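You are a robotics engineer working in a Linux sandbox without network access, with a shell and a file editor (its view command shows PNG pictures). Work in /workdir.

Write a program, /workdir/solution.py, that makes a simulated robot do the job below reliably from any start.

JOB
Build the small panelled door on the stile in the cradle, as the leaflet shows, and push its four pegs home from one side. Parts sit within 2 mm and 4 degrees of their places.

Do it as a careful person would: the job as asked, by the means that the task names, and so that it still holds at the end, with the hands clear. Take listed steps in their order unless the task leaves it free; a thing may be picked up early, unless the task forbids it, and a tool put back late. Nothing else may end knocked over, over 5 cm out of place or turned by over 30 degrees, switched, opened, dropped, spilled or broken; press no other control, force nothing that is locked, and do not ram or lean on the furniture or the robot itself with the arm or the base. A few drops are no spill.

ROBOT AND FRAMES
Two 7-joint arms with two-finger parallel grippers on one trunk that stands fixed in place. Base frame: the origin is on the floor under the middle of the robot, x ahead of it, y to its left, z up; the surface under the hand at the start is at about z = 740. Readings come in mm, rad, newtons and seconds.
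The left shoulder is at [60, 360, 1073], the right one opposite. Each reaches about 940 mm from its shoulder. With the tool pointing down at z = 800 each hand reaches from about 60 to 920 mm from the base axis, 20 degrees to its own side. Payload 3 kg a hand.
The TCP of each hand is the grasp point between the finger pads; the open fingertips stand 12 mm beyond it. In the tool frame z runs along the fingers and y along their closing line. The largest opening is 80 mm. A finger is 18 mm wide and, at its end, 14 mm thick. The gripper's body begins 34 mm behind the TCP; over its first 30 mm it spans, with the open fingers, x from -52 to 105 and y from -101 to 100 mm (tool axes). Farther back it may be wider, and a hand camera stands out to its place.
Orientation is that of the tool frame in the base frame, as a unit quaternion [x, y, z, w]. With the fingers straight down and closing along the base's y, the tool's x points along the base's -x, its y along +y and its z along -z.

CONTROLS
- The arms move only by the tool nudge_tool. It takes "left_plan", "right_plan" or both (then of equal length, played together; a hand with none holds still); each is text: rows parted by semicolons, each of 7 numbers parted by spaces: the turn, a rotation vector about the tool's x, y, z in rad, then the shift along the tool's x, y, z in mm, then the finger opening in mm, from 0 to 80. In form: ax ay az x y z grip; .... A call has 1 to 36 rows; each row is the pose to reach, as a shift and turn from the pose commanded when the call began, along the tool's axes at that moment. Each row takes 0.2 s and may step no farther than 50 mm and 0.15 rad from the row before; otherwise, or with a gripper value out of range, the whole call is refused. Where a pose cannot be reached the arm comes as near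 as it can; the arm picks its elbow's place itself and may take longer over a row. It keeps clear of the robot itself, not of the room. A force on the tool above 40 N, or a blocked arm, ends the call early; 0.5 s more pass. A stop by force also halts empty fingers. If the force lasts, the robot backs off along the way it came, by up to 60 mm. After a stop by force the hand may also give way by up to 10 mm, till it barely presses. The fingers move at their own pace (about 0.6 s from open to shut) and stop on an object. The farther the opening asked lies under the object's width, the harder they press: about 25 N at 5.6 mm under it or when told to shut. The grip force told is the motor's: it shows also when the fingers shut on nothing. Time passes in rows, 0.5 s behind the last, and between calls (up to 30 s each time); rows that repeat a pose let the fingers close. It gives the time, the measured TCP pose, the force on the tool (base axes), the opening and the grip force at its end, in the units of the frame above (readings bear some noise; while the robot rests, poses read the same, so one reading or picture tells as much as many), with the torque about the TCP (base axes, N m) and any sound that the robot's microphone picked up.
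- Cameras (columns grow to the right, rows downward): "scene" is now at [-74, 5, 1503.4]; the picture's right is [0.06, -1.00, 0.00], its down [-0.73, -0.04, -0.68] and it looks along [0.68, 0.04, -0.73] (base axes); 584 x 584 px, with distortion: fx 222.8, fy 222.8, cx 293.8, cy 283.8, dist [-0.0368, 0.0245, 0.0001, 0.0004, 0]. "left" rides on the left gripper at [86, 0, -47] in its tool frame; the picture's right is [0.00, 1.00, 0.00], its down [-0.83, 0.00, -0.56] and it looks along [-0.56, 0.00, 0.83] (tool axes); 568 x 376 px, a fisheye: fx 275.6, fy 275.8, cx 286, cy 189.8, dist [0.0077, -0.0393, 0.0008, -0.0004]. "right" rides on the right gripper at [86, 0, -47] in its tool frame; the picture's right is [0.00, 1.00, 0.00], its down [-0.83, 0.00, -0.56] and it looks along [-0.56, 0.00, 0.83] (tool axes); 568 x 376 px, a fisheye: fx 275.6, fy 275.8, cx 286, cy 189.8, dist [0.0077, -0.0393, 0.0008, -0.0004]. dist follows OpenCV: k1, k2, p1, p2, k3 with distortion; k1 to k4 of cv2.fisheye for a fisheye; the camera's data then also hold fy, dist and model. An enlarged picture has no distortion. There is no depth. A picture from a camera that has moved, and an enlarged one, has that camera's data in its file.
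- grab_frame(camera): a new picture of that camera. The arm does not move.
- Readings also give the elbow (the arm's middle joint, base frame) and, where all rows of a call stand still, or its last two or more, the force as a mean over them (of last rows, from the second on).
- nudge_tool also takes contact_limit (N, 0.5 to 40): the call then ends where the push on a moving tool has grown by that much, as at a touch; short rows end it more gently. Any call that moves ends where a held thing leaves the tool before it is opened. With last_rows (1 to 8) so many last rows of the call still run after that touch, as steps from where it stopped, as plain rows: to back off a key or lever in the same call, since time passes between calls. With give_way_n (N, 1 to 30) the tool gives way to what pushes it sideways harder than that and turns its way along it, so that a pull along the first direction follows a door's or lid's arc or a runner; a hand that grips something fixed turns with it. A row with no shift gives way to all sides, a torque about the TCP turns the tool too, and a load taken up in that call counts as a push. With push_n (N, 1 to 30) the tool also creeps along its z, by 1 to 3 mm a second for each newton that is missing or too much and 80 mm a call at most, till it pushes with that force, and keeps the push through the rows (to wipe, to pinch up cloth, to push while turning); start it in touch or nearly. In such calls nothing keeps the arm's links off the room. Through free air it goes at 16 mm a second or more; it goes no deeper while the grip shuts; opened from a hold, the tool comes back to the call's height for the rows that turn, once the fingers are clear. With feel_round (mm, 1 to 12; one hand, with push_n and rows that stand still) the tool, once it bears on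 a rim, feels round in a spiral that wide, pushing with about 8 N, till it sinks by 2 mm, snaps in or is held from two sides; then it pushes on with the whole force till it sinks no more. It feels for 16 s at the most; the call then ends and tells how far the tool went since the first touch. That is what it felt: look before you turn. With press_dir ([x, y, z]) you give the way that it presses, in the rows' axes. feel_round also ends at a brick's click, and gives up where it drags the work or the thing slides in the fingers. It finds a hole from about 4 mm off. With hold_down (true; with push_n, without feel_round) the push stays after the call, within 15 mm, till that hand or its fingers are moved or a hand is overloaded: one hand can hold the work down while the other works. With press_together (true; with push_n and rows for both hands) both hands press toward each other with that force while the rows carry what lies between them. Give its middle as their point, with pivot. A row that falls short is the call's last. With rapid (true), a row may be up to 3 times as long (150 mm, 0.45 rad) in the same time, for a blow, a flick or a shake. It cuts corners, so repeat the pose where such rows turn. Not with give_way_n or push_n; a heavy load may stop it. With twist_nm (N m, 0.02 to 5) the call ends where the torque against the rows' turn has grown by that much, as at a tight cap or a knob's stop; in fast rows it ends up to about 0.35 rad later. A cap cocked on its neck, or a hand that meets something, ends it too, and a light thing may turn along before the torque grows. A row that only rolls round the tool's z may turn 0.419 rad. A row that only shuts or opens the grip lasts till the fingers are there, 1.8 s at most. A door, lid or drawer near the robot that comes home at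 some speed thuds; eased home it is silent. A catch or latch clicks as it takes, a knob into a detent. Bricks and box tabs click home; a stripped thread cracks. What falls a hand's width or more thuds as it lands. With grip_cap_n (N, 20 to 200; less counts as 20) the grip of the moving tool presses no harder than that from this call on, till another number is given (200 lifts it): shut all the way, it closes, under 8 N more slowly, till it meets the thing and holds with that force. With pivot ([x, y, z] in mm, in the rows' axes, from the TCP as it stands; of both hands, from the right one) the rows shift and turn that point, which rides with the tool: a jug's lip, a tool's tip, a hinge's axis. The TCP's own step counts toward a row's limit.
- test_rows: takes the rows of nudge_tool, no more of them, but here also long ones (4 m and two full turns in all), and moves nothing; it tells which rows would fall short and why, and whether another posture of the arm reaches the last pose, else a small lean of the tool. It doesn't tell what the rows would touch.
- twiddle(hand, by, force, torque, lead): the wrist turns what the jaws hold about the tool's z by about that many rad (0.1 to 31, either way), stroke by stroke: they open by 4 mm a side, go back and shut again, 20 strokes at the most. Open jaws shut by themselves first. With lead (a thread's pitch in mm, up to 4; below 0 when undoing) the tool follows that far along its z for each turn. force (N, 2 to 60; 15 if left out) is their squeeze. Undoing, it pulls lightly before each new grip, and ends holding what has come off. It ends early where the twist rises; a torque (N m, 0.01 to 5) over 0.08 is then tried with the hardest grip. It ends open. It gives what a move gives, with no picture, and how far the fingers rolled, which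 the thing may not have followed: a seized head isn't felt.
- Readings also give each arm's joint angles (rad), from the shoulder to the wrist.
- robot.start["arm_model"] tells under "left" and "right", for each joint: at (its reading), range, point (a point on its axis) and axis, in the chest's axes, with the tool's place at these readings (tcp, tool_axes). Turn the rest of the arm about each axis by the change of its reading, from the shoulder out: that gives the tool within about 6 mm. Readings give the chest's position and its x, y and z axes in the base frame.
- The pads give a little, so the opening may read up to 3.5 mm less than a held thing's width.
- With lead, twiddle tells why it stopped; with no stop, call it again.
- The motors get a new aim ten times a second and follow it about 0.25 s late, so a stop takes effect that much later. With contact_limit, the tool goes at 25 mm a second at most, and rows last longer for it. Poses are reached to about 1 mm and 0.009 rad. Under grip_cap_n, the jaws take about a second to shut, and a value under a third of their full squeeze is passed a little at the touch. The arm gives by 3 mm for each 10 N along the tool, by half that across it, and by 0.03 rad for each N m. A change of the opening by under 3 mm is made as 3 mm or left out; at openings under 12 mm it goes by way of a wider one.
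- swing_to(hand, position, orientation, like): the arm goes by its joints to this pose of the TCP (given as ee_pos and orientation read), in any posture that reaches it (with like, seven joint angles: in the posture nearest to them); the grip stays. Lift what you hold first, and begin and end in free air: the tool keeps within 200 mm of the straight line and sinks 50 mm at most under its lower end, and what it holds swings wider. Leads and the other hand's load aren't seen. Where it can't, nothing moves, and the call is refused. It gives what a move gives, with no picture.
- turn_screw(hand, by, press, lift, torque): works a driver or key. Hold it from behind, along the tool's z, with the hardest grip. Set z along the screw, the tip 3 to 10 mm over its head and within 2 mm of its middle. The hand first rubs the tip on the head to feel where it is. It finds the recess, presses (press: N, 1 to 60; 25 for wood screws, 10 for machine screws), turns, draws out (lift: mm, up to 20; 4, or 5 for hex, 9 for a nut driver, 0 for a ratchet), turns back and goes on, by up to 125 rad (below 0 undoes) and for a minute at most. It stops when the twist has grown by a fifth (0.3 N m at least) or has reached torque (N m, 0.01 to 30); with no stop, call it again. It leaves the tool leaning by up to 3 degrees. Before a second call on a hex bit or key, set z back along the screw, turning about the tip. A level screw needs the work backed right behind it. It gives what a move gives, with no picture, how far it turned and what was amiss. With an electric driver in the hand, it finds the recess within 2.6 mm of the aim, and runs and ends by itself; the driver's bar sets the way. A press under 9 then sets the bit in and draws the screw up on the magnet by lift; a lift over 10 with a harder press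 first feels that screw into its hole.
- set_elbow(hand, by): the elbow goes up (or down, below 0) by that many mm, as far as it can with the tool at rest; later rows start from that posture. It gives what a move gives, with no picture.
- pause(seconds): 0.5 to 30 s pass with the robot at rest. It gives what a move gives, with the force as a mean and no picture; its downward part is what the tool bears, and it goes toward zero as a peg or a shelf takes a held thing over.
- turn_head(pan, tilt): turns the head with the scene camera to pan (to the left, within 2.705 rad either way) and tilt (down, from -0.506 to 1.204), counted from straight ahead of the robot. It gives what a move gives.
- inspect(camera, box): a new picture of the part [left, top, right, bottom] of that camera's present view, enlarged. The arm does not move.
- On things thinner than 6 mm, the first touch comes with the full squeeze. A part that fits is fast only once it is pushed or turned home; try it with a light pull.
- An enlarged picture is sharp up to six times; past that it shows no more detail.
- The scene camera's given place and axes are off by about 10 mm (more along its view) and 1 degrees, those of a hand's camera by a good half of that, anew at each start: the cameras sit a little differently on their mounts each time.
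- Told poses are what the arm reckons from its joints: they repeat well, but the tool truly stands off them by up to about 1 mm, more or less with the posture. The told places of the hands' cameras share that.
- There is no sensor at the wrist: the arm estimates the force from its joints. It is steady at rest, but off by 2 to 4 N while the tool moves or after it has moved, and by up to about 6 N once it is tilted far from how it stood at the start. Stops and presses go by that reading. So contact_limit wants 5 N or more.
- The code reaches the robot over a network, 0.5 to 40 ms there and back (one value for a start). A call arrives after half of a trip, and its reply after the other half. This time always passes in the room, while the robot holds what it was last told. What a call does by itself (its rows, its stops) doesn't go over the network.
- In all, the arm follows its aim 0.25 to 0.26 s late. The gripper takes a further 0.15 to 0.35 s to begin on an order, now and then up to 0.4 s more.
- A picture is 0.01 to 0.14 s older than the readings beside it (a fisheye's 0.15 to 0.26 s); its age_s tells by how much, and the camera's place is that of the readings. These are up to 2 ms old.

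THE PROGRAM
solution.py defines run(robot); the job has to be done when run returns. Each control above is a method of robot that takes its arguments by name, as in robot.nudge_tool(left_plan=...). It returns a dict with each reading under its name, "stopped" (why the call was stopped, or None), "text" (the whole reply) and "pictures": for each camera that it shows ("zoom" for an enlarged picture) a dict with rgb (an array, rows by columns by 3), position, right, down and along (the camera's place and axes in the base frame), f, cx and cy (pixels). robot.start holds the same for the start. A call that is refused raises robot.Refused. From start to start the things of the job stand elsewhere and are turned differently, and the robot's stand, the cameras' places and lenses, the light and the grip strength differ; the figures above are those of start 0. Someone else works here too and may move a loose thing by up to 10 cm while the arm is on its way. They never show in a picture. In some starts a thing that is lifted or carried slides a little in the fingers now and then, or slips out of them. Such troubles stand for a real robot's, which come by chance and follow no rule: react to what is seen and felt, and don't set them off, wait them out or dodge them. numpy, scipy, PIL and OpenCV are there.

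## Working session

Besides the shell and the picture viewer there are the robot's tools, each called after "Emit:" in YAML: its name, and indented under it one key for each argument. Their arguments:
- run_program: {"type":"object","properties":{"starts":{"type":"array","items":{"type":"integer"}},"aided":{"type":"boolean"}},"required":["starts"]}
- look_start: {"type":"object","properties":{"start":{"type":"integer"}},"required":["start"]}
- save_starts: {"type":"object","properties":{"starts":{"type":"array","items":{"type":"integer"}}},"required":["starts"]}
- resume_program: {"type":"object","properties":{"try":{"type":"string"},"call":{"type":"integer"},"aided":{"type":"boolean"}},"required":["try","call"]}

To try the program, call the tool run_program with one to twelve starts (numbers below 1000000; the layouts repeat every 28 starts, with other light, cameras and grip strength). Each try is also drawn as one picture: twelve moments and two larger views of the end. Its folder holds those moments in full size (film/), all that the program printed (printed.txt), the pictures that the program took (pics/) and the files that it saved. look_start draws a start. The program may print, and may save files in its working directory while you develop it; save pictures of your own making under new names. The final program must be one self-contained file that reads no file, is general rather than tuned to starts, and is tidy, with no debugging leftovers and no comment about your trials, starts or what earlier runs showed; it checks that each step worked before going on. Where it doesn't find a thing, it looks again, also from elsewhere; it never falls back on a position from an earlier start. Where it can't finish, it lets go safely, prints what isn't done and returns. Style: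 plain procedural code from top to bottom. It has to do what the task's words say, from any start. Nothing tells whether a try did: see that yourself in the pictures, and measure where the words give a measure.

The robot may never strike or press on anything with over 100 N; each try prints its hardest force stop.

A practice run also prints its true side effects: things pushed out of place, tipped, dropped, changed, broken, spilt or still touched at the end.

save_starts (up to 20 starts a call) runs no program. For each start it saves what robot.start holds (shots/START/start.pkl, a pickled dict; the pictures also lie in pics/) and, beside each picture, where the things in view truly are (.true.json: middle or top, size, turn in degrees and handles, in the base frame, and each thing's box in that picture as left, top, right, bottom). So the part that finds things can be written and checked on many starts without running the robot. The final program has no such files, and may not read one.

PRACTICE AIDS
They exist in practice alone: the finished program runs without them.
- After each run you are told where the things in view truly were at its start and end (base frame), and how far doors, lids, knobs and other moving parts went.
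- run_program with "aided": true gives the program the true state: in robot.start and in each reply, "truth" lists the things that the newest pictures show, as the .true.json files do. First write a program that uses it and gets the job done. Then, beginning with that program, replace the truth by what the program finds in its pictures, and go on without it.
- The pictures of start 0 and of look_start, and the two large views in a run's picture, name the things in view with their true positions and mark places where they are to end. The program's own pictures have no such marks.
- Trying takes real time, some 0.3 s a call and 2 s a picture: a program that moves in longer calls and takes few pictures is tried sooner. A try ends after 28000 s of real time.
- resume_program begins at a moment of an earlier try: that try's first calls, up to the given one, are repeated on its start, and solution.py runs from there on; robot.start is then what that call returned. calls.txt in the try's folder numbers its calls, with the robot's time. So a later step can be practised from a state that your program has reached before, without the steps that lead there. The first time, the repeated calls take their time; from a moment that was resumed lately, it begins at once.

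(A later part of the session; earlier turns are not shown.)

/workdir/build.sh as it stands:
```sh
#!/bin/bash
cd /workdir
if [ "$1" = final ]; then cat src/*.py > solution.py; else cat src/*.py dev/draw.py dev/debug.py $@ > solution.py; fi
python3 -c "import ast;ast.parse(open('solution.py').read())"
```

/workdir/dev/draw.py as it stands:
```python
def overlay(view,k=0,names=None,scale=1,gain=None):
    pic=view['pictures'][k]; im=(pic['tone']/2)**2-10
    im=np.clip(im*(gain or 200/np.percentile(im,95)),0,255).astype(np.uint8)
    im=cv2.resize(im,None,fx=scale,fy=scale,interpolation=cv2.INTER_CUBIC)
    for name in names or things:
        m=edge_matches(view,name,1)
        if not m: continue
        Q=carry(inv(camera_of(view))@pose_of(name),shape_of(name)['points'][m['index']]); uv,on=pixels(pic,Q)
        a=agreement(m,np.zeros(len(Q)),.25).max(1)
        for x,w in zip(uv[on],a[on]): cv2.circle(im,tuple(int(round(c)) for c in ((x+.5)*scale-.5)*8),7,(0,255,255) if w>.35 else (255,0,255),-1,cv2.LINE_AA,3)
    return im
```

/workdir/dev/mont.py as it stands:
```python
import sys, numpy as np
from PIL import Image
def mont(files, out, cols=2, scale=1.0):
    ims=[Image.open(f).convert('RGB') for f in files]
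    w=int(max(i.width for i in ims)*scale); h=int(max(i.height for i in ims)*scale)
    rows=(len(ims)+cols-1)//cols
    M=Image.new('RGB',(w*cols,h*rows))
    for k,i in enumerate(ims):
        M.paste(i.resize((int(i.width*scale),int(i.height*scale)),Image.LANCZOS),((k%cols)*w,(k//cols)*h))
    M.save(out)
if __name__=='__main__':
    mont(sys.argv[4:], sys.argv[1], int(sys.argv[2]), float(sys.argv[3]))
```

```bash
cd /workdir && cut -c1-200 runs/044_start19/log.txt | head -70
```

```text
[  22 704] --- step
[  34 715]  refit v1 peg 4 score 0.21 n [57] moved [ 2.2 -1.2  0.   0.  -0.2  0.4] at [ 780.1 -147.5  936. ] views [0.61] [0.6]
[  62 746]  pick_out peg 4 0.67 [ 728.25 -196.89  759.56]
[  62 746]  votes {}
[  62 746] --- step
[  63 746] shove peg 4 right [-26.28  26.05  -0.  ] [   0.      0.     -1.    741.76 -215.22  769.55]
[  66 747]  gap right 0.0
[  71 752]  refit v2 peg 4 score 0.79 n [60] moved [ 1.   1.4  1.7  0.8 -1.3  0.1] at [ 728.6 -198.6  761.3] views [0.58] [1.]
[  81 755]  push right asked 37.0 went 36.9 limit 8 True F [ 0.6 -0.2 -0.1]
[  85 759]  refit v3 peg 4 score 0.27 n [96] moved [-0.1  0.3 -0.   0.   0.   0. ] at [ 728.9 -198.7  761.3] views [0.47] [1.2]
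[  85 759] !!! the peg 4 was not seen to slide
[  85 759] --- step
[ 114 790]  pick_out peg 4 0.68 [ 718.91 -174.98  759.51]
[ 115 790]  votes {}
[ 115 790] --- step
[ 115 790] put aside peg 4
[ 121 791] take peg 4 peg left w 13.0 skew 0 tcp in part [-8.5   0.   11.15] z [ 0.7  -0.03 -0.71] from None
[ 126 798]  refit v4 peg 4 score 0.80 n [94] moved [ 0.3 -0.   0.1 -0.6 -0.1 -0.1] at [ 718.6 -174.9  759.6] views [0.64] [1.2]
[ 131 802]  gap left 11.7
[ 136 806]  refit v5 peg 4 score 0.75 n [63] moved [ 2.  -0.1  0.2 -0.8  1.9  0.2] at [ 717.  -174.7  819.7] views [0.61] [0.4] gap 11.7
[ 143 811]  refit v6 peg 4 score 0.74 n [60] moved [-0.2 -0.   1.   0.3  0.6  0. ] at [ 529.9 -203.   802.7] views [0.53] [0.1] gap 11.7
[ 148 813]  push left asked 8.0 went 2.5 limit 8 False F [ 1.8 -0.5  0.9]
[ 152 818]  refit v7 peg 4 score 0.73 n [98] moved [ 0.1  0.  -1.2  1.4  3.  -0.2] at [ 529.7 -203.1  747.6] views [0.56] [1.7]
[ 152 818] !!! the peg 4 had to be laid down for a new grip
[ 152 818] --- step
[ 155 821] take peg 4 peg right w 13.0 skew 0 tcp in part [-13.5   0.    8.3] z [ 0.03 -0.04 -1.  ] from None
[ 160 826]  refit v8 peg 4 score 0.82 n [98] moved [ 0.1 -0.   0.2  0.9  1.6  0.1] at [ 529.6 -203.   747.8] views [0.66] [1.1]
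[ 163 830]  gap right 11.6
[ 168 834]  refit v9 peg 4 score 0.83 n [130] moved [ 0.6 -0.1  0.1  1.6  1.8  0.3] at [ 529.  -202.1  807.5] views [0.53] [1.2] gap 11.6
[ 177 838] insert peg 4 upper right peg right short 0 z [ 0.03  0.47 -0.88]
[ 189 849]  refit v10 peg 4 score 0.77 n [84, 72] moved [-1.4  0.9 -0.5 -0.1  1.7  0.7] at [ 725.  -145.1  935.8] views [0.56 0.6 ] [1.2 1. ] gap 11.6
[ 200 858]  refit v11 peg 4 score 0.80 n [0, 64] moved [-0.7  0.9  0.2 -0.9  0.  -0.2] at [ 756.6 -145.9  935.8] views [0.65 0.59] [0.9 0.8] gap 11.6
[ 210 860]  push right asked 27.8 went 27.6 limit 8 True F [-2.1  0.3  0.8]
[ 221 870]  refit v12 peg 4 score 0.78 n [0, 54] moved [ 0.6 -0.1  0.2  0.2 -3.1 -0.8] at [ 783.2 -146.8  936.1] views [0.71 0.6 ] [1.2 0.9]
[ 221 870] SEATED peg 4 upper right peg [0.04 0.36 3.02] jig [792.94 -20.82 740.75   0.41]
[ 221 870] --- step
[ 221 870] inspect
[ 230 879]  refit v13 top stile score 0.90 n [344] moved [-0.9  0.  -0.4  0.1 -0.2 -0.1] at [793.2 -21.  941.6] views [0.68] [0.6]
[ 230 879] SEATED top stile top stile [0.83 0.2  0.44] jig [792.87 -20.83 740.75   0.41]
[ 234 883]  refit v14 peg 1 score 0.74 n [58] moved [-0.   0.4  0.1 -0.1 -2.7 -0.3] at [780.7 105.6 802. ] views [0.62] [1.1]
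[ 234 883] SEATED peg 1 lower left peg [0.44 0.46 2.68] jig [792.88 -20.85 740.74   0.4 ]
[ 238 887]  refit v15 peg 3 score 0.80 n [71] moved [-0.7  0.8  0.1  4.6 -2.7 -1.5] at [780.  105.9 936.6] views [0.62] [0.8]
[ 238 887] SEATED peg 3 upper left peg [0.87 0.86 3.26] jig [792.87 -20.9  740.74   0.4 ]
[ 241 891]  refit v16 rail 2 score 0.75 n [179] moved [-0.1 -0.   0.5  0.6  0.2  0.5] at [792.9 -21.1 869.3] views [0.69] [1.]
[ 241 891] SEATED rail 2 middle rail [0.57 0.14 0.95] jig [792.9  -20.95 740.73   0.39]
[ 245 895]  refit v17 rail 3 score 0.85 n [187] moved [-0.4  0.4 -0.2 -0.1 -0.   0.4] at [792.5 104.7 868.9] views [0.64] [0.9]
[ 245 895] SEATED rail 3 left end rail [0.21 0.47 0.4 ] jig [792.89 -20.97 740.73   0.38]
[ 253 904]  refit v18 peg 2 score 0.73 n [59] moved [-0.3  0.6 -0.  -1.1 -2.8  0.2] at [ 782.2 -146.6  801.9] views [0.63] [0.6]
[ 253 904] SEATED peg 2 lower right peg [0.68 0.39 2.68] jig [793.1  -20.92 740.73   0.39]
[ 257 908]  refit v19 rail 1 score 0.85 n [167] moved [ 1.1  0.8 -0.3 -0.2  0.4  0.6] at [ 794.9 -146.   868.6] views [0.65] [0.8]
[ 257 908] SEATED rail 1 right end rail [-0.19  1.11  0.69] jig [793.24 -20.88 740.72   0.39]
[ 261 912]  refit v20 peg 4 score 0.78 n [63] moved [-0.5 -0.1 -0.2 -0.6 -2.8 -0.3] at [ 783.2 -147.2  936.2] views [0.63] [0.6]
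[ 261 912] SEATED peg 4 upper right peg [0.43 0.4  2.91] jig [793.31 -20.93 740.72   0.39]
[ 261 912] --- step
[ 264 914] !!! the door is built and pegged
[ 264 914] end; robot time 205
```

```bash
cd /workdir && ./build.sh && mkdir -p keep && cp -r src keep/src_045
```

```text
(no output)
```

Emit:
run_program:
  starts: [21,23,24,26,27,42,53]

```text
start 21: the program ran to its end; ended at 1120 s after 964 calls; force stops 0; side effects: none; picture: runs/045_start21/film.png
truly, at the start (base frame, mm): end rail middle [849.0, 235.0, 777.0], turned -110.0 degrees; end rail middle [730.0, 210.0, 836.0], turned -90.0 degrees; middle rail middle [819.0, 282.0, 763.0], turned -32.0 degrees; raised panel middle [820.0, -310.0, 812.0], turned -90.0 degrees; raised panel middle [895.0, -310.0, 812.0], turned -90.0 degrees; grooved stile middle [672.0, -10.0, 772.0], turned -90.0 degrees; door peg middle [723.0, -255.0, 792.0], turned -90.0 degrees; door peg middle [723.0, -295.0, 792.0], turned -90.0 degrees; door peg middle [723.0, -335.0, 792.0], turned -90.0 degrees; door peg middle [723.0, -375.0, 792.0], turned -90.0 degrees; grooved stile middle [790.0, -20.0, 796.0], turned -90.0 degrees; door jig board middle [790.0, -20.0, 772.0], turned -90.0 degrees
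truly, at the end (base frame, mm): end rail middle [791.0, -147.0, 868.0], turned 90.0 degrees; end rail middle [790.0, 105.0, 868.0], turned -90.0 degrees; middle rail middle [790.0, -21.0, 868.0], turned -90.0 degrees; raised panel middle [790.0, -84.0, 868.0], turned -90.0 degrees; raised panel middle [791.0, 42.0, 868.0], turned 90.0 degrees; grooved stile middle [790.0, -21.0, 940.0], turned 90.0 degrees; door peg middle [782.0, 105.0, 801.0], turned -86.0 degrees; door peg middle [782.0, -147.0, 801.0], turned -89.0 degrees; door peg middle [783.0, -146.0, 935.0], turned -88.0 degrees; door peg middle [782.0, 105.0, 935.0], turned -88.0 degrees; grooved stile middle [790.0, -21.0, 796.0], turned -90.0 degrees
truly, parts that move: veneer press platen slides from 0 (shut) to 50 (open) mm: 0 at the start, 0 to 0 on the way, 0 at the end
fitted 10 proud [0.3, 0.7, 0.6, 0.2, 0.7, 0.1, 0.0, 0.2, 0.4, 0.6] ['the rail 2 would not go in', 'the far panel slipped out of the jaws', 'the far panel has moved', 'the right arm stopped on its way: stopped (right hand): the held thing', 'the top stile slipped out of the jaws', 'the door is built and pegged'] 7

start 23: the program ran to its end; ended at 898 s after 784 calls; force stops 0; side effects: none; picture: runs/045_start23/film.png
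truly, at the start (base frame, mm): end rail middle [791.0, 157.0, 786.0], turned -83.0 degrees; end rail middle [658.0, 348.0, 763.0], turned -79.0 degrees; middle rail middle [810.0, 298.0, 763.0], turned -16.0 degrees; raised panel middle [820.0, -360.0, 812.0], turned -90.0 degrees; raised panel middle [895.0, -360.0, 812.0], turned -90.0 degrees; grooved stile middle [672.0, -60.0, 772.0], turned -90.0 degrees; door peg middle [723.0, -305.0, 792.0], turned -90.0 degrees; door peg middle [723.0, -345.0, 792.0], turned -90.0 degrees; door peg middle [723.0, -385.0, 792.0], turned -90.0 degrees; door peg middle [723.0, -425.0, 792.0], turned -90.0 degrees; grooved stile middle [790.0, -70.0, 796.0], turned -90.0 degrees
truly, at the end (base frame, mm): end rail middle [790.0, 56.0, 868.0], turned -90.0 degrees; end rail middle [790.0, -196.0, 868.0], turned 90.0 degrees; middle rail middle [790.0, -70.0, 868.0], turned 90.0 degrees; raised panel middle [790.0, -133.0, 868.0], turned -90.0 degrees; raised panel middle [790.0, -7.0, 868.0], turned 90.0 degrees; grooved stile middle [790.0, -70.0, 940.0], turned 90.0 degrees; door peg middle [782.0, -196.0, 801.0], turned -90.0 degrees; door peg middle [783.0, -197.0, 935.0], turned -88.0 degrees; door peg middle [783.0, 56.0, 935.0], turned -85.0 degrees; door peg middle [782.0, 56.0, 801.0], turned -91.0 degrees; grooved stile middle [790.0, -70.0, 796.0], turned -90.0 degrees
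fitted 10 proud [0.6, 0.3, 0.1, 0.4, 0.3, 0.7, 0.7, 0.0, 0.0, 0.1] ['the jaws did not close on the rail 3', 'the rail 3 is not where it was', 'the grooves of the rail 2 do not suit this joint', 'the door is built and pegged'] 4

start 24: the program ran to its end; ended at 1348 s after 1129 calls; force stops 0; side effects: none; picture: runs/045_start24/film.png
truly, at the start (base frame, mm): end rail middle [828.0, 265.0, 763.0], turned 178.0 degrees; end rail middle [730.0, 210.0, 836.0], turned -90.0 degrees; middle rail middle [863.0, 272.0, 780.0], turned 85.0 degrees; raised panel middle [820.0, -310.0, 812.0], turned -90.0 degrees; raised panel middle [895.0, -310.0, 812.0], turned -90.0 degrees; grooved stile middle [672.0, -10.0, 772.0], turned -90.0 degrees; door peg middle [723.0, -255.0, 792.0], turned -90.0 degrees; door peg middle [723.0, -295.0, 792.0], turned -90.0 degrees; door peg middle [723.0, -335.0, 792.0], turned -90.0 degrees; door peg middle [723.0, -375.0, 792.0], turned -90.0 degrees; grooved stile middle [790.0, -20.0, 796.0], turned -90.0 degrees; door jig board middle [790.0, -20.0, 772.0], turned -90.0 degrees
truly, at the end (base frame, mm): end rail middle [791.0, -146.0, 868.0], turned 90.0 degrees; end rail middle [791.0, 106.0, 868.0], turned -90.0 degrees; middle rail middle [790.0, -20.0, 868.0], turned -90.0 degrees; raised panel middle [790.0, -83.0, 868.0], turned -90.0 degrees; raised panel middle [791.0, 43.0, 868.0], turned 90.0 degrees; grooved stile middle [791.0, -20.0, 940.0], turned 90.0 degrees; door peg middle [782.0, 106.0, 801.0], turned -88.0 degrees; door peg middle [782.0, -146.0, 801.0], turned -90.0 degrees; door peg middle [783.0, 105.0, 935.0], turned -86.0 degrees; door peg middle [783.0, -147.0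, 935.0], turned -88.0 degrees; grooved stile middle [790.0, -20.0, 796.0], turned -90.0 degrees
fitted 10 proud [0.7, 0.2, 0.2, 0.6, 0.4, 0.8, 0.3, 0.0, 0.0, 0.0] ['the top stile would not go in', 'the door is built and pegged'] 2

start 26: the program ran to its end; ended at 849 s after 760 calls; force stops 0; side effects: none; picture: runs/045_start26/film.png
truly, at the start (base frame, mm): end rail middle [854.0, 402.0, 763.0], turned -104.0 degrees; end rail middle [713.0, 355.0, 795.0], turned 90.0 degrees; middle rail middle [856.0, 292.0, 763.0], turned -29.0 degrees; raised panel middle [820.0, -310.0, 812.0], turned -90.0 degrees; raised panel middle [895.0, -310.0, 812.0], turned -90.0 degrees; grooved stile middle [672.0, -10.0, 772.0], turned -90.0 degrees; door peg middle [723.0, -255.0, 792.0], turned -90.0 degrees; door peg middle [723.0, -295.0, 792.0], turned -90.0 degrees; door peg middle [723.0, -335.0, 792.0], turned -90.0 degrees; door peg middle [723.0, -375.0, 792.0], turned -90.0 degrees; grooved stile middle [790.0, -20.0, 796.0], turned -90.0 degrees; door jig board middle [790.0, -20.0, 772.0], turned -90.0 degrees
truly, at the end (base frame, mm): end rail middle [790.0, 105.0, 868.0], turned -90.0 degrees; end rail middle [791.0, -146.0, 868.0], turned 90.0 degrees; middle rail middle [790.0, -21.0, 868.0], turned -90.0 degrees; raised panel middle [791.0, -83.0, 868.0], turned -90.0 degrees; raised panel middle [791.0, 42.0, 868.0], turned 90.0 degrees; grooved stile middle [791.0, -20.0, 940.0], turned 90.0 degrees; door peg middle [782.0, 105.0, 801.0], turned -85.0 degrees; door peg middle [782.0, -146.0, 801.0], turned -90.0 degrees; door peg middle [783.0, -147.0, 935.0], turned -88.0 degrees; door peg middle [783.0, 106.0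, 935.0], turned -85.0 degrees; grooved stile middle [790.0, -20.0, 796.0], turned -90.0 degrees
fitted 10 proud [0.8, 0.8, 0.4, 0.8, 0.6, 0.4, 0.8, 0.0, 0.1, 0.1] ['the left arm stopped on its way: stopped (left hand): the held thing l', 'the rail 1 slipped out of the jaws', 'the door is built and pegged'] 3

start 27: the program ran to its end; ended at 3440 s after 2200 calls; force stops 0; side effects: none; picture: runs/045_start27/film.png
truly, at the start (base frame, mm): end rail middle [773.0, 323.0, 785.0], turned 1.0 degrees; end rail middle [837.0, 265.0, 763.0], turned 14.0 degrees; middle rail middle [794.0, 344.0, 763.0], turned -24.0 degrees; raised panel middle [820.0, -310.0, 812.0], turned -90.0 degrees; raised panel middle [895.0, -310.0, 812.0], turned -90.0 degrees; grooved stile middle [672.0, -10.0, 772.0], turned -90.0 degrees; door peg middle [723.0, -255.0, 792.0], turned -90.0 degrees; door peg middle [723.0, -295.0, 792.0], turned -90.0 degrees; door peg middle [723.0, -335.0, 792.0], turned -90.0 degrees; door peg middle [723.0, -375.0, 792.0], turned -90.0 degrees; grooved stile middle [790.0, -20.0, 796.0], turned -90.0 degrees; door jig board middle [790.0, -20.0, 772.0], turned -90.0 degrees
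truly, at the end (base frame, mm): end rail middle [525.0, 339.0, 751.0], turned -120.0 degrees; end rail middle [789.0, -116.0, 870.0], turned -90.0 degrees; middle rail middle [789.0, -21.0, 868.0], turned -90.0 degrees; raised panel middle [820.0, -310.0, 812.0], turned -90.0 degrees; raised panel middle [895.0, -310.0, 812.0], turned -90.0 degrees; grooved stile middle [672.0, -10.0, 772.0], turned -90.0 degrees; door peg middle [723.0, -255.0, 792.0], turned -90.0 degrees; door peg middle [723.0, -295.0, 792.0], turned -90.0 degrees; door peg middle [723.0, -335.0, 792.0], turned -90.0 degrees; door peg middle [723.0, -375.0, 792.0], turned -90.0 degrees; grooved stile middle [790.0, -20.0, 796.0], turned -90.0 degrees
fitted 1 proud [0.3] ['the rail 2 is not where it was', 'not found: rail 2', 'not found: rail 2', 'not found: rail 2', 'not found: rail 2', 'not in place: left end rail, right end rail, left panel, right panel, '] 12

start 42: the program ran to its end; ended at 252 s after 185 calls; force stops 0; side effects: none; picture: runs/045_start42/film.png
truly, at the start (base frame, mm): end rail middle [814.0, 297.0, 780.0], turned -44.0 degrees; end rail middle [730.0, 210.0, 836.0], turned -90.0 degrees; middle rail middle [779.0, 282.0, 763.0], turned -177.0 degrees; raised panel middle [820.0, -310.0, 812.0], turned -90.0 degrees; raised panel middle [895.0, -310.0, 812.0], turned -90.0 degrees; grooved stile middle [672.0, -10.0, 772.0], turned -90.0 degrees; door peg middle [723.0, -255.0, 792.0], turned -90.0 degrees; door peg middle [723.0, -295.0, 792.0], turned -90.0 degrees; door peg middle [723.0, -335.0, 792.0], turned -90.0 degrees; door peg middle [723.0, -375.0, 792.0], turned -90.0 degrees; grooved stile middle [790.0, -20.0, 796.0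], turned -90.0 degrees; door jig board middle [790.0, -20.0, 772.0], turned -90.0 degrees
truly, at the end (base frame, mm): end rail middle [525.0, 340.0, 751.0], turned 90.0 degrees; end rail middle [730.0, 210.0, 836.0], turned -90.0 degrees; middle rail middle [779.0, 282.0, 763.0], turned -177.0 degrees; raised panel middle [820.0, -310.0, 812.0], turned -90.0 degrees; raised panel middle [895.0, -310.0, 812.0], turned -90.0 degrees; grooved stile middle [672.0, -10.0, 772.0], turned -90.0 degrees; door peg middle [723.0, -255.0, 792.0], turned -90.0 degrees; door peg middle [723.0, -295.0, 792.0], turned -90.0 degrees; door peg middle [723.0, -335.0, 792.0], turned -90.0 degrees; door peg middle [723.0, -375.0, 792.0], turned -90.0 degrees; grooved stile middle [790.0, -20.0, 796.0], turned -90.0 degrees
fitted 0 proud [] ['there is no grip on the middle rail', 'there is no grip on the middle rail', 'there is no grip on the middle rail', 'there is no grip on the middle rail', 'not in place: middle rail, left end rail, right end rail, left panel, '] 5

start 53: the program ran to its end; ended at 974 s after 882 calls; force stops 0; side effects: none; picture: runs/045_start53/film.png
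truly, at the start (base frame, mm): end rail middle [769.0, 203.0, 763.0], turned -179.0 degrees; end rail middle [847.0, 218.0, 763.0], turned -1.0 degrees; middle rail middle [773.0, 305.0, 783.0], turned 89.0 degrees; raised panel middle [820.0, -360.0, 812.0], turned -90.0 degrees; raised panel middle [895.0, -360.0, 812.0], turned -90.0 degrees; grooved stile middle [672.0, -60.0, 772.0], turned -90.0 degrees; door peg middle [723.0, -305.0, 792.0], turned -90.0 degrees; door peg middle [723.0, -345.0, 792.0], turned -90.0 degrees; door peg middle [723.0, -385.0, 792.0], turned -90.0 degrees; door peg middle [723.0, -425.0, 792.0], turned -90.0 degrees; grooved stile middle [790.0, -70.0, 796.0], turned -90.0 degrees; plywood panel middle [530.0, -950.0, 812.0], turned -88.0 degrees
truly, at the end (base frame, mm): end rail middle [791.0, 55.0, 868.0], turned -90.0 degrees; end rail middle [790.0, -197.0, 868.0], turned 90.0 degrees; middle rail middle [790.0, -71.0, 868.0], turned 90.0 degrees; raised panel middle [790.0, -134.0, 868.0], turned -90.0 degrees; raised panel middle [790.0, -8.0, 868.0], turned 90.0 degrees; grooved stile middle [790.0, -71.0, 940.0], turned 90.0 degrees; door peg middle [782.0, -197.0, 801.0], turned -90.0 degrees; door peg middle [783.0, 55.0, 935.0], turned -87.0 degrees; door peg middle [782.0, -197.0, 935.0], turned -89.0 degrees; door peg middle [782.0, 55.0, 801.0], turned -89.0 degrees; grooved stile middle [790.0, -71.0, 796.0], turned -90.0 degrees
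fitted 10 proud [0.7, 0.4, 0.4, 0.4, 0.7, 0.6, 0.7, 0.3, 0.1, 0.1] ['the rail 2 would not go in', 'the door is built and pegged'] 2
```

```bash
cd /workdir; grep -v -E 'pick_out|--- step' runs/045_start27/log.txt | cut -c1-185 | head -90
```

```text
[  85  70] calibrated True [789.73 -20.17 741.24   0.02   0.02   0.02] [array([-2.89,  2.96, -5.21,  0.15, -0.59, -0.24]), array([ 3.49, -4.08, -1.43, -0.49, -0.01,  0.31])] [0.81 0.83 
[ 195  70]  votes {'rail 1': ('end', [-143.0, 0.0, -157.0]), 'rail 2': ('end', [-83.0, 0.0, -47.0]), 'rail 3': ('mid', [0.0, -21.0, -17.0])}
[ 195  70] put aside rail 1
[ 195  70] take rail 1 end rail left w 26.0 skew 0 tcp in part [ 5.9   0.   67.22] z [-0.01  0.26 -0.97] from None
[ 210  75]  refit v1 rail 1 score 0.89 n [318] moved [-0.3  0.2 -0.3  0.  -0.2 -0.3] at [773.3 323.2 786.2] views [0.74] [0.8]
[ 218  79]  gap left 25.8
[ 227  83]  refit v2 rail 1 score 0.80 n [154] moved [ 0.   0.2  0.4 -0.1  0.5 -0.6] at [773.2 323.5 846.5] views [0.66] [0.6] gap 25.8
[ 227  83]  votes {'rail 1': ('end', [-145.0, 0.0, -157.0]), 'rail 2': ('end', [-83.0, 0.0, -47.0]), 'rail 3': ('mid', [0.0, -21.0, -17.0])}
[ 241  89]  refit v3 rail 1 score 0.81 n [151] moved [-0.   0.4  0.1  0.   0.3  0.8] at [524.4 339.3 807.5] views [0.35] [0.6] gap 25.8
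[ 248  91]  push left asked 8.0 went 5.2 limit 8 False F [-0.5 -0.2  3. ]
[ 253  96]  refit v4 rail 1 score 0.78 n [305] moved [-0.2 -0.  -0.2  0.  -0.1  0.3] at [525.  339.1 752.3] views [0.59] [0.8]
[ 255  96] take rail 2 end rail left w 26.0 skew 0 tcp in part [-5.9   0.   67.22] z [ 0.06 -0.25 -0.97] from None
[ 262 103]  refit v5 rail 2 score 0.87 n [167] moved [ 0.3 -0.1  0.   0.1 -0.4  0.2] at [837.6 264.6 764.1] views [0.71] [0.6]
[ 268 107]  gap left 25.6
[ 273 108] !!! the rail 2 sticks to another rail
[ 274 109]  gap left 25.6
[ 274 109] put aside rail 3
[ 307 114] take rail 3 middle rail right w 26.0 skew 0 tcp in part [  5.9    0.   -68.78] z [-0.05  0.99  0.12] from left
[ 319 121]  refit v6 rail 3 score 0.55 n [323] moved [19.5 -0.7 -3.4  2.   6.7 -7.6] at [602.  -25.1 927. ] views [0.] [0.] gap 25.6
[ 319 121] !!! the rail 3 has moved
[ 321 122]  gap left 25.6
[ 321 122] put aside rail 3
[ 357 126] take rail 3 middle rail right w 40.0 skew 0 tcp in part [ 8.9   0.   39.22] z [-0.01  1.   -0.06] from left
[ 369 133]  refit v7 rail 3 score 0.75 n [439] moved [37.8 -0.7  2.   4.3  8.2 -5.3] at [599.9 -41.8 921.7] views [0.6] [0.7] gap 25.6
[ 369 133] !!! the rail 3 has moved
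[ 372 134]  gap left 25.6
[ 372 134] put aside rail 3
[ 402 138] take rail 3 middle rail right w 40.0 skew 0 tcp in part [9. 0. 0.] z [ 0.06  1.   -0.01] from left
[ 417 145]  refit v8 rail 3 score 0.79 n [304] moved [-0.3 -0.9  2.6  5.9 -0.  -0.8] at [602.3  -6.3 928.9] views [0.55] [0.8] gap 25.6
[ 425 149]  gap right 39.3
[ 478 175]    TEXT nudge_tool stopped in row 25 (left hand): the held thing left the tool; the commanded pose is now the measured one
[ 483 176]  push right asked 35.0 went 35.0 limit 12 True F [ 2.8  1.7 -2.6]
[ 483 176]  lever forces [9, 6, 5, 4, 4, 10, 12, 14, 14, 14, 16, 14, 17, 15, 18, 21, 22, 21, 24, 23, 24, 27, 30, 33, 36, 4, 4] gaps [0.0, 39.1]
[ 493 182]  refit v9 rail 3 score 0.75 n [249] moved [-8.6 -0.6  7.6  0.1  0.7  3.2] at [560.6  16.  887. ] views [0.43] [0.3] gap 39.1
[ 493 182]  votes {'rail 1': ('end', [-145.0, 0.0, -157.0]), 'rail 2': ('end', [-83.0, 0.0, -47.0]), 'rail 3': ('mid', [0.0, -29.0, -26.0])}
[ 506 189]  refit v10 rail 3 score 0.84 n [250] moved [-1.1 -0.1  0.1  0.3 -1.9  0.3] at [ 525.4 -290.5  806. ] views [0.66] [0.4] gap 39.3
[ 511 191]  push right asked 8.0 went 1.4 limit 8 False F [-1.8  0.4  0.8]
[ 518 196]  refit v11 rail 3 score 0.86 n [286] moved [-2.8 -5.  -3.2 -0.7 -0.   5.4] at [ 528.4 -295.2  753.7] views [0.72] [0.5]
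[ 519 197]  gap left 0.0
[ 519 197] !!! the rail 2 slipped out of the jaws
[ 909 383]  votes {'rail 1': ('end', [-145.0, 0.0, -157.0]), 'rail 3': ('mid', [0.0, -29.0, -26.0]), 'rail 2': ('end', [-6.0, 0.0, -29.0])}
[ 910 383] take rail 3 middle rail right w 26.0 skew 0 tcp in part [  6.   0. -68.] z [ 0.01 -0.1  -0.99] from None
[ 929 390]  refit v12 rail 3 score 0.81 n [288] moved [-0.6  0.1  0.4 -0.  -0.  -0.4] at [ 528.  -295.2  753.2] views [0.69] [1.2]
[ 935 394]  gap right 25.6
[ 940 395] !!! the rail 3 sticks to another rail
[ 941 396]  gap right 25.6
[ 941 396] put aside rail 2
[ 958 401] take rail 2 end rail left w 26.0 skew 0 tcp in part [  6.   0. -68.] z [-0.07 -0.99 -0.11] from right
[ 970 408]  refit v13 rail 2 score 0.56 n [358] moved [ 0.7 -7.2 -9.2 -4.6  9.9 -9.8] at [605.1  -5.  921.1] views [0.69] [1.2] gap 25.6
[ 970 408] !!! the rail 2 has moved
[ 973 409]  gap right 25.6
[ 973 409] put aside rail 2
[ 994 415] take rail 2 end rail left w 40.0 skew 0 tcp in part [  9.   0. -20.] z [ 0.05 -0.99  0.15] from right
[1007 422]  refit v14 rail 2 score 0.29 n [309] moved [ 0.  0.  0.  0. -0.  0.] at [600.5  -6.  931. ] views [0.61] [1.1] gap 25.6
[1007 422] !!! the rail 2 is not where it was
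[1010 423]  gap right 25.6
[1014 426]  refit v15 rail 3 score 0.82 n [180] moved [ 0.9 -0.1  0.  -0.1  0.5  0.4] at [551.4 -35.2 850.5] views [0.52] [0.5] gap 25.6
[1014 426]  votes {'rail 1': ('end', [-145.0, 0.0, -157.0]), 'rail 3': ('mid', [0.0, -32.0, -29.0]), 'rail 2': ('end', [-6.0, 0.0, -29.0])}
[1038 438] insert rail 3 middle rail right short 0 z [1.   0.01 0.  ]
[1053 449]  refit v16 rail 3 score 0.81 n [178, 417] moved [ 0.7 -1.1 -0.  -0.3 -0.1  0.4] at [791.3 -21.1 933.3] views [0.37 0.71] [1.4 0.7] gap 25.6
[1053 449]  votes {'rail 1': ('end', [-145.0, 0.0, -157.0]), 'rail 3': ('mid', [0.0, -41.0, -104.0]), 'rail 2': ('end', [-6.0, 0.0, -29.0])}
[1066 458]  refit v17 rail 3 score 0.82 n [179, 449] moved [ 0.1  0.2  0.2  0.1  0.1 -0. ] at [790.8 -19.6 902.9] views [0.46 0.72] [0.9 0.4] gap 25.6
[1073 460]  push right asked 38.0 went 10.1 limit 8 False F [ 1.7  2.1 -0.8]
[1085 469]  refit v18 rail 3 score 0.80 n [178, 478] moved [-0.5  0.1  0.2  0.   0.2  0.1] at [789.2 -19.5 907.2] views [0.5  0.72] [0.9 0.4] gap 25.6
[1085 469]  votes {'rail 1': ('end', [-145.0, 0.0, -157.0]), 'rail 3': ('mid', [0.0, -49.0, -178.0]), 'rail 2': ('end', [-6.0, 0.0, -29.0])}
[1098 478]  refit v19 rail 3 score 0.81 n [183, 444] moved [-0.3  0.1 -0.2 -0.1  0.  -0.4] at [790.4 -20.2 902.6] views [0.51 0.71] [0.7 0.4] gap 25.6
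[1112 481]  push right asked 37.5 went 34.4 limit 8 False F [2.2 1.5 1.3]
[1121 491]  refit v20 rail 3 score 0.81 n [257, 456] moved [-1.7 -1.1  0.1  1.4  0.2  0.2] at [788.3 -20.8 869.1] views [0.58 0.66] [0.8 0.9]
[1121 491] SEATED rail 3 middle rail [0.31 0.95 1.27] jig [788.37 -20.02 741.05   0.15]
[2038 921] !!! not found: rail 2
[2938 1347] !!! not found: rail 2
[3868 1773] !!! not found: rail 2
[4766 2199] !!! not found: rail 2
[4779 2200] !!! not in place: left end rail, right end rail, left panel, right panel, top stile, lower left peg, lower right peg, upper left peg, upper right peg
[4779 2200] end; robot time 2618
```

```bash
cd /workdir && python3 dev/mont.py /tmp/m.png 2 .8 runs/045_start27/v00{1,5,6,7,8,9}_* runs/045_start27/v01{1,2}_*; grep pick_out runs/045_start27/log.txt | head -24 | tr '\n' ' '
```

```text
[ 188  70]  pick_out rail 1 0.79 [773.09 323.59 786.45] [ 190  70]  pick_out rail 2 0.74 [836.78 264.83 764.37] [ 194  70]  pick_out rail 3 0.69 [793.51 344.04 764.48] [ 575 229]  pick_out rail 2 0.42  [ 639 259]  pick_out rail 2 0.40  [ 704 289]  pick_out rail 2 0.44  [ 775 322]  pick_out rail 2 0.47  [ 845 353]  pick_out rail 2 0.42  [ 909 383]  pick_out rail 2 0.78 [ 573.13 -374.07  761.75] [1179 525]  pick_out rail 2 0.38  [1242 555]  pick_out rail 2 0.44  [1312 585]  pick_out rail 2 0.33  [1379 616]  pick_out rail 2 0.37  [1450 647]  pick_out rail 2 0.33  [1519 678]  pick_out rail 2 0.41  [1586 708]  pick_out rail 2 0.41  [1648 738]  pick_out rail 2 0.37  [1708 768]  pick_out rail 2 0.42  [1770 798]  pick_out rail 2 0.33  [1834 829]  pick_out rail 2 0.43  [1901 860]  pick_out rail 2 0.31  [1971 891]  pick_out rail 2 0.40  [2038 921]  pick_out rail 2 0.40  [2099 951]  pick_out rail 2 0.45  
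```

View /tmp/m.png

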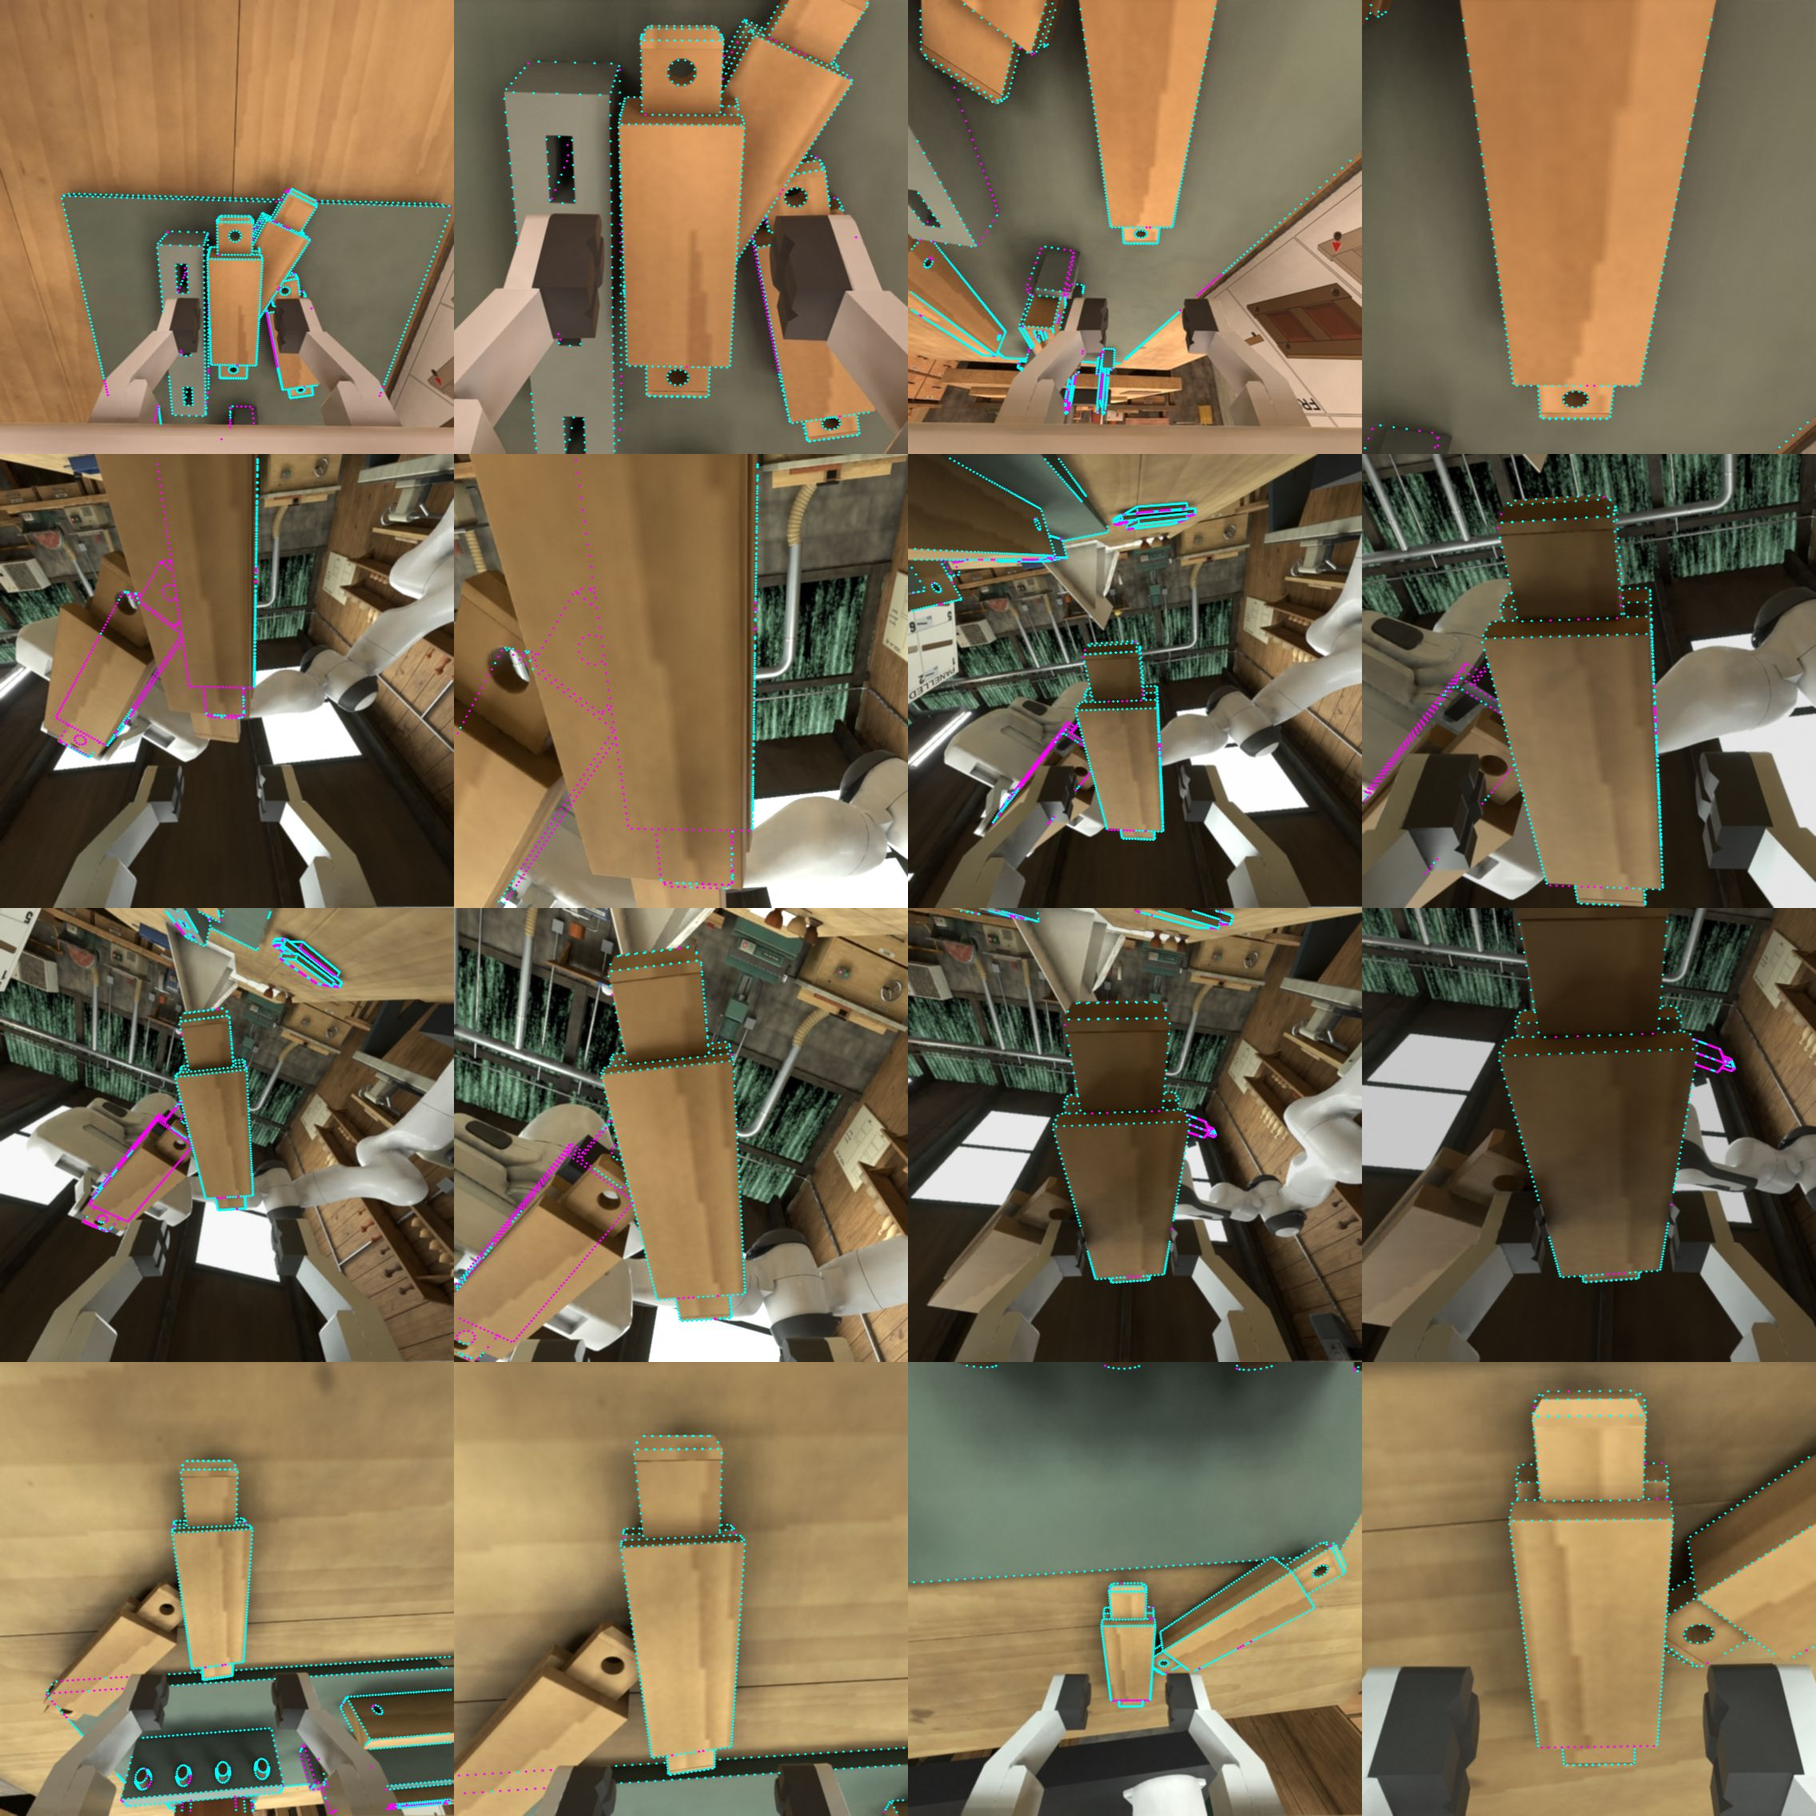

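```bash
cd /workdir && cat dev/x_lever.py; ls runs | sed -n '/^021/,/^037/p' | tr '\n' ' '; ls runs/024_start9 | head; for r in runs/02[2-9]* runs/03[0-3]*; do echo "== $r"; grep -v -E 'votes|step' $r/log.txt | cut -c1-150 | tail -n 4; done; grep -h 'lever forces' runs/03[4-9]*/log.txt | cut -c1-400
```

```text
_la=lever_apart
def lever_apart(robot,name,wedge):
    _g=globals()['glide']; ims=[]
    def shot():
        p=robot.inspect(camera=things[name]['hand'] or 'right',box=[186,90,386,290])['pictures']['zoom']['rgb']
        q=robot.inspect(camera='left',box=[186,90,386,290])['pictures']['zoom']['rgb']
        ims.append(np.concatenate([cv2.resize(p,(330,330)),cv2.resize(q,(330,330))],0))
    def g(robot_,hand,T,*a,**k):
        r=_g(robot_,hand,T,*a,**k)
        say('  glide',hand,r,'pos',arms[hand]['pose'][:3,3],'F',arms[hand]['force'],'other',arms[OTHER[hand]]['pose'][:3,3],arms[OTHER[hand]]['force'],'gaps',arms[hand]['gap'],arms[OTHER[hand]]['gap'])
        if _cnt[0]%3==0 or _cnt[0]>10: shot()
        _cnt[0]+=1
        return r
    _cnt=[0]; globals()['glide']=g
    shot()
    try: _la(robot,name,wedge)
    finally:
        globals()['glide']=_g; shot()
        while len(ims)%6: ims.append(ims[0]*0)
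        Image.fromarray(np.concatenate([np.concatenate(ims[i:i+6],1) for i in range(0,len(ims),6)],0)).save('lever.jpg')
        raise KeyError('stop')
021_start9 022_start9 023_start9 024_start9 025_start9 026_start9 027_start9 028_start9 029_start9 030_start9 031_start9 032_start9 033_start9 034_start9 035_start9 036_start14 036_start15 036_start16 036_start37 038_start14 038_start22 038_start25 039_start25 040_start25 041_start16 041_start17 041_start18 041_start19 041_start20 042_start19 043_start19 044_start19 045_start21 045_start23 045_start24 045_start26 045_start27 045_start42 045_start53 calls.txt
film.png
finds.pkl
log.txt
printed.txt
refits.pkl
solution.py
state_82.pkl
state_98.pkl
v001_rail_2.jpg
== runs/022_start9
            ~~~~~~^^^^^^
KeyError: None

[  99 162] end; robot time 68
== runs/023_start9
    raise RuntimeError('end')
RuntimeError: end

[ 117 149] end; robot time 110
== runs/024_start9
    raise RuntimeError
RuntimeError

[  83 135] end; robot time 75
== runs/025_start9
    raise RuntimeError
RuntimeError

[  20 118] end; robot time 15
== runs/026_start9
    raise RuntimeError
RuntimeError

[  43 118] end; robot time 20
== runs/027_start9
== runs/028_start9
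== runs/029_start9
    raise RuntimeError
RuntimeError

[  34 126] end; robot time 34
== runs/030_start9
                         ~~~~~^^^^^^^^
KeyError: 'hand'

[   0  70] end; robot time 0
== runs/031_start9
                         ~~~~~^^^^^^^^
KeyError: 'hand'

[   0  70] end; robot time 0
== runs/032_start9
    raise RuntimeError
RuntimeError

[  86 120] end; robot time 84
== runs/033_start9
    raise RuntimeError
RuntimeError

[  88 122] end; robot time 50
[ 211 114]  lever forces [3, 4, 8, 10, 12, 15, 18, 19, 20, 23, 22, 22, 25, 24, 25, 11, 4, 3] gaps [28.1, 25.3]grep: runs/027_start9/log.txt: No such file or directory
grep: runs/028_start9/log.txt: No such file or directory
```

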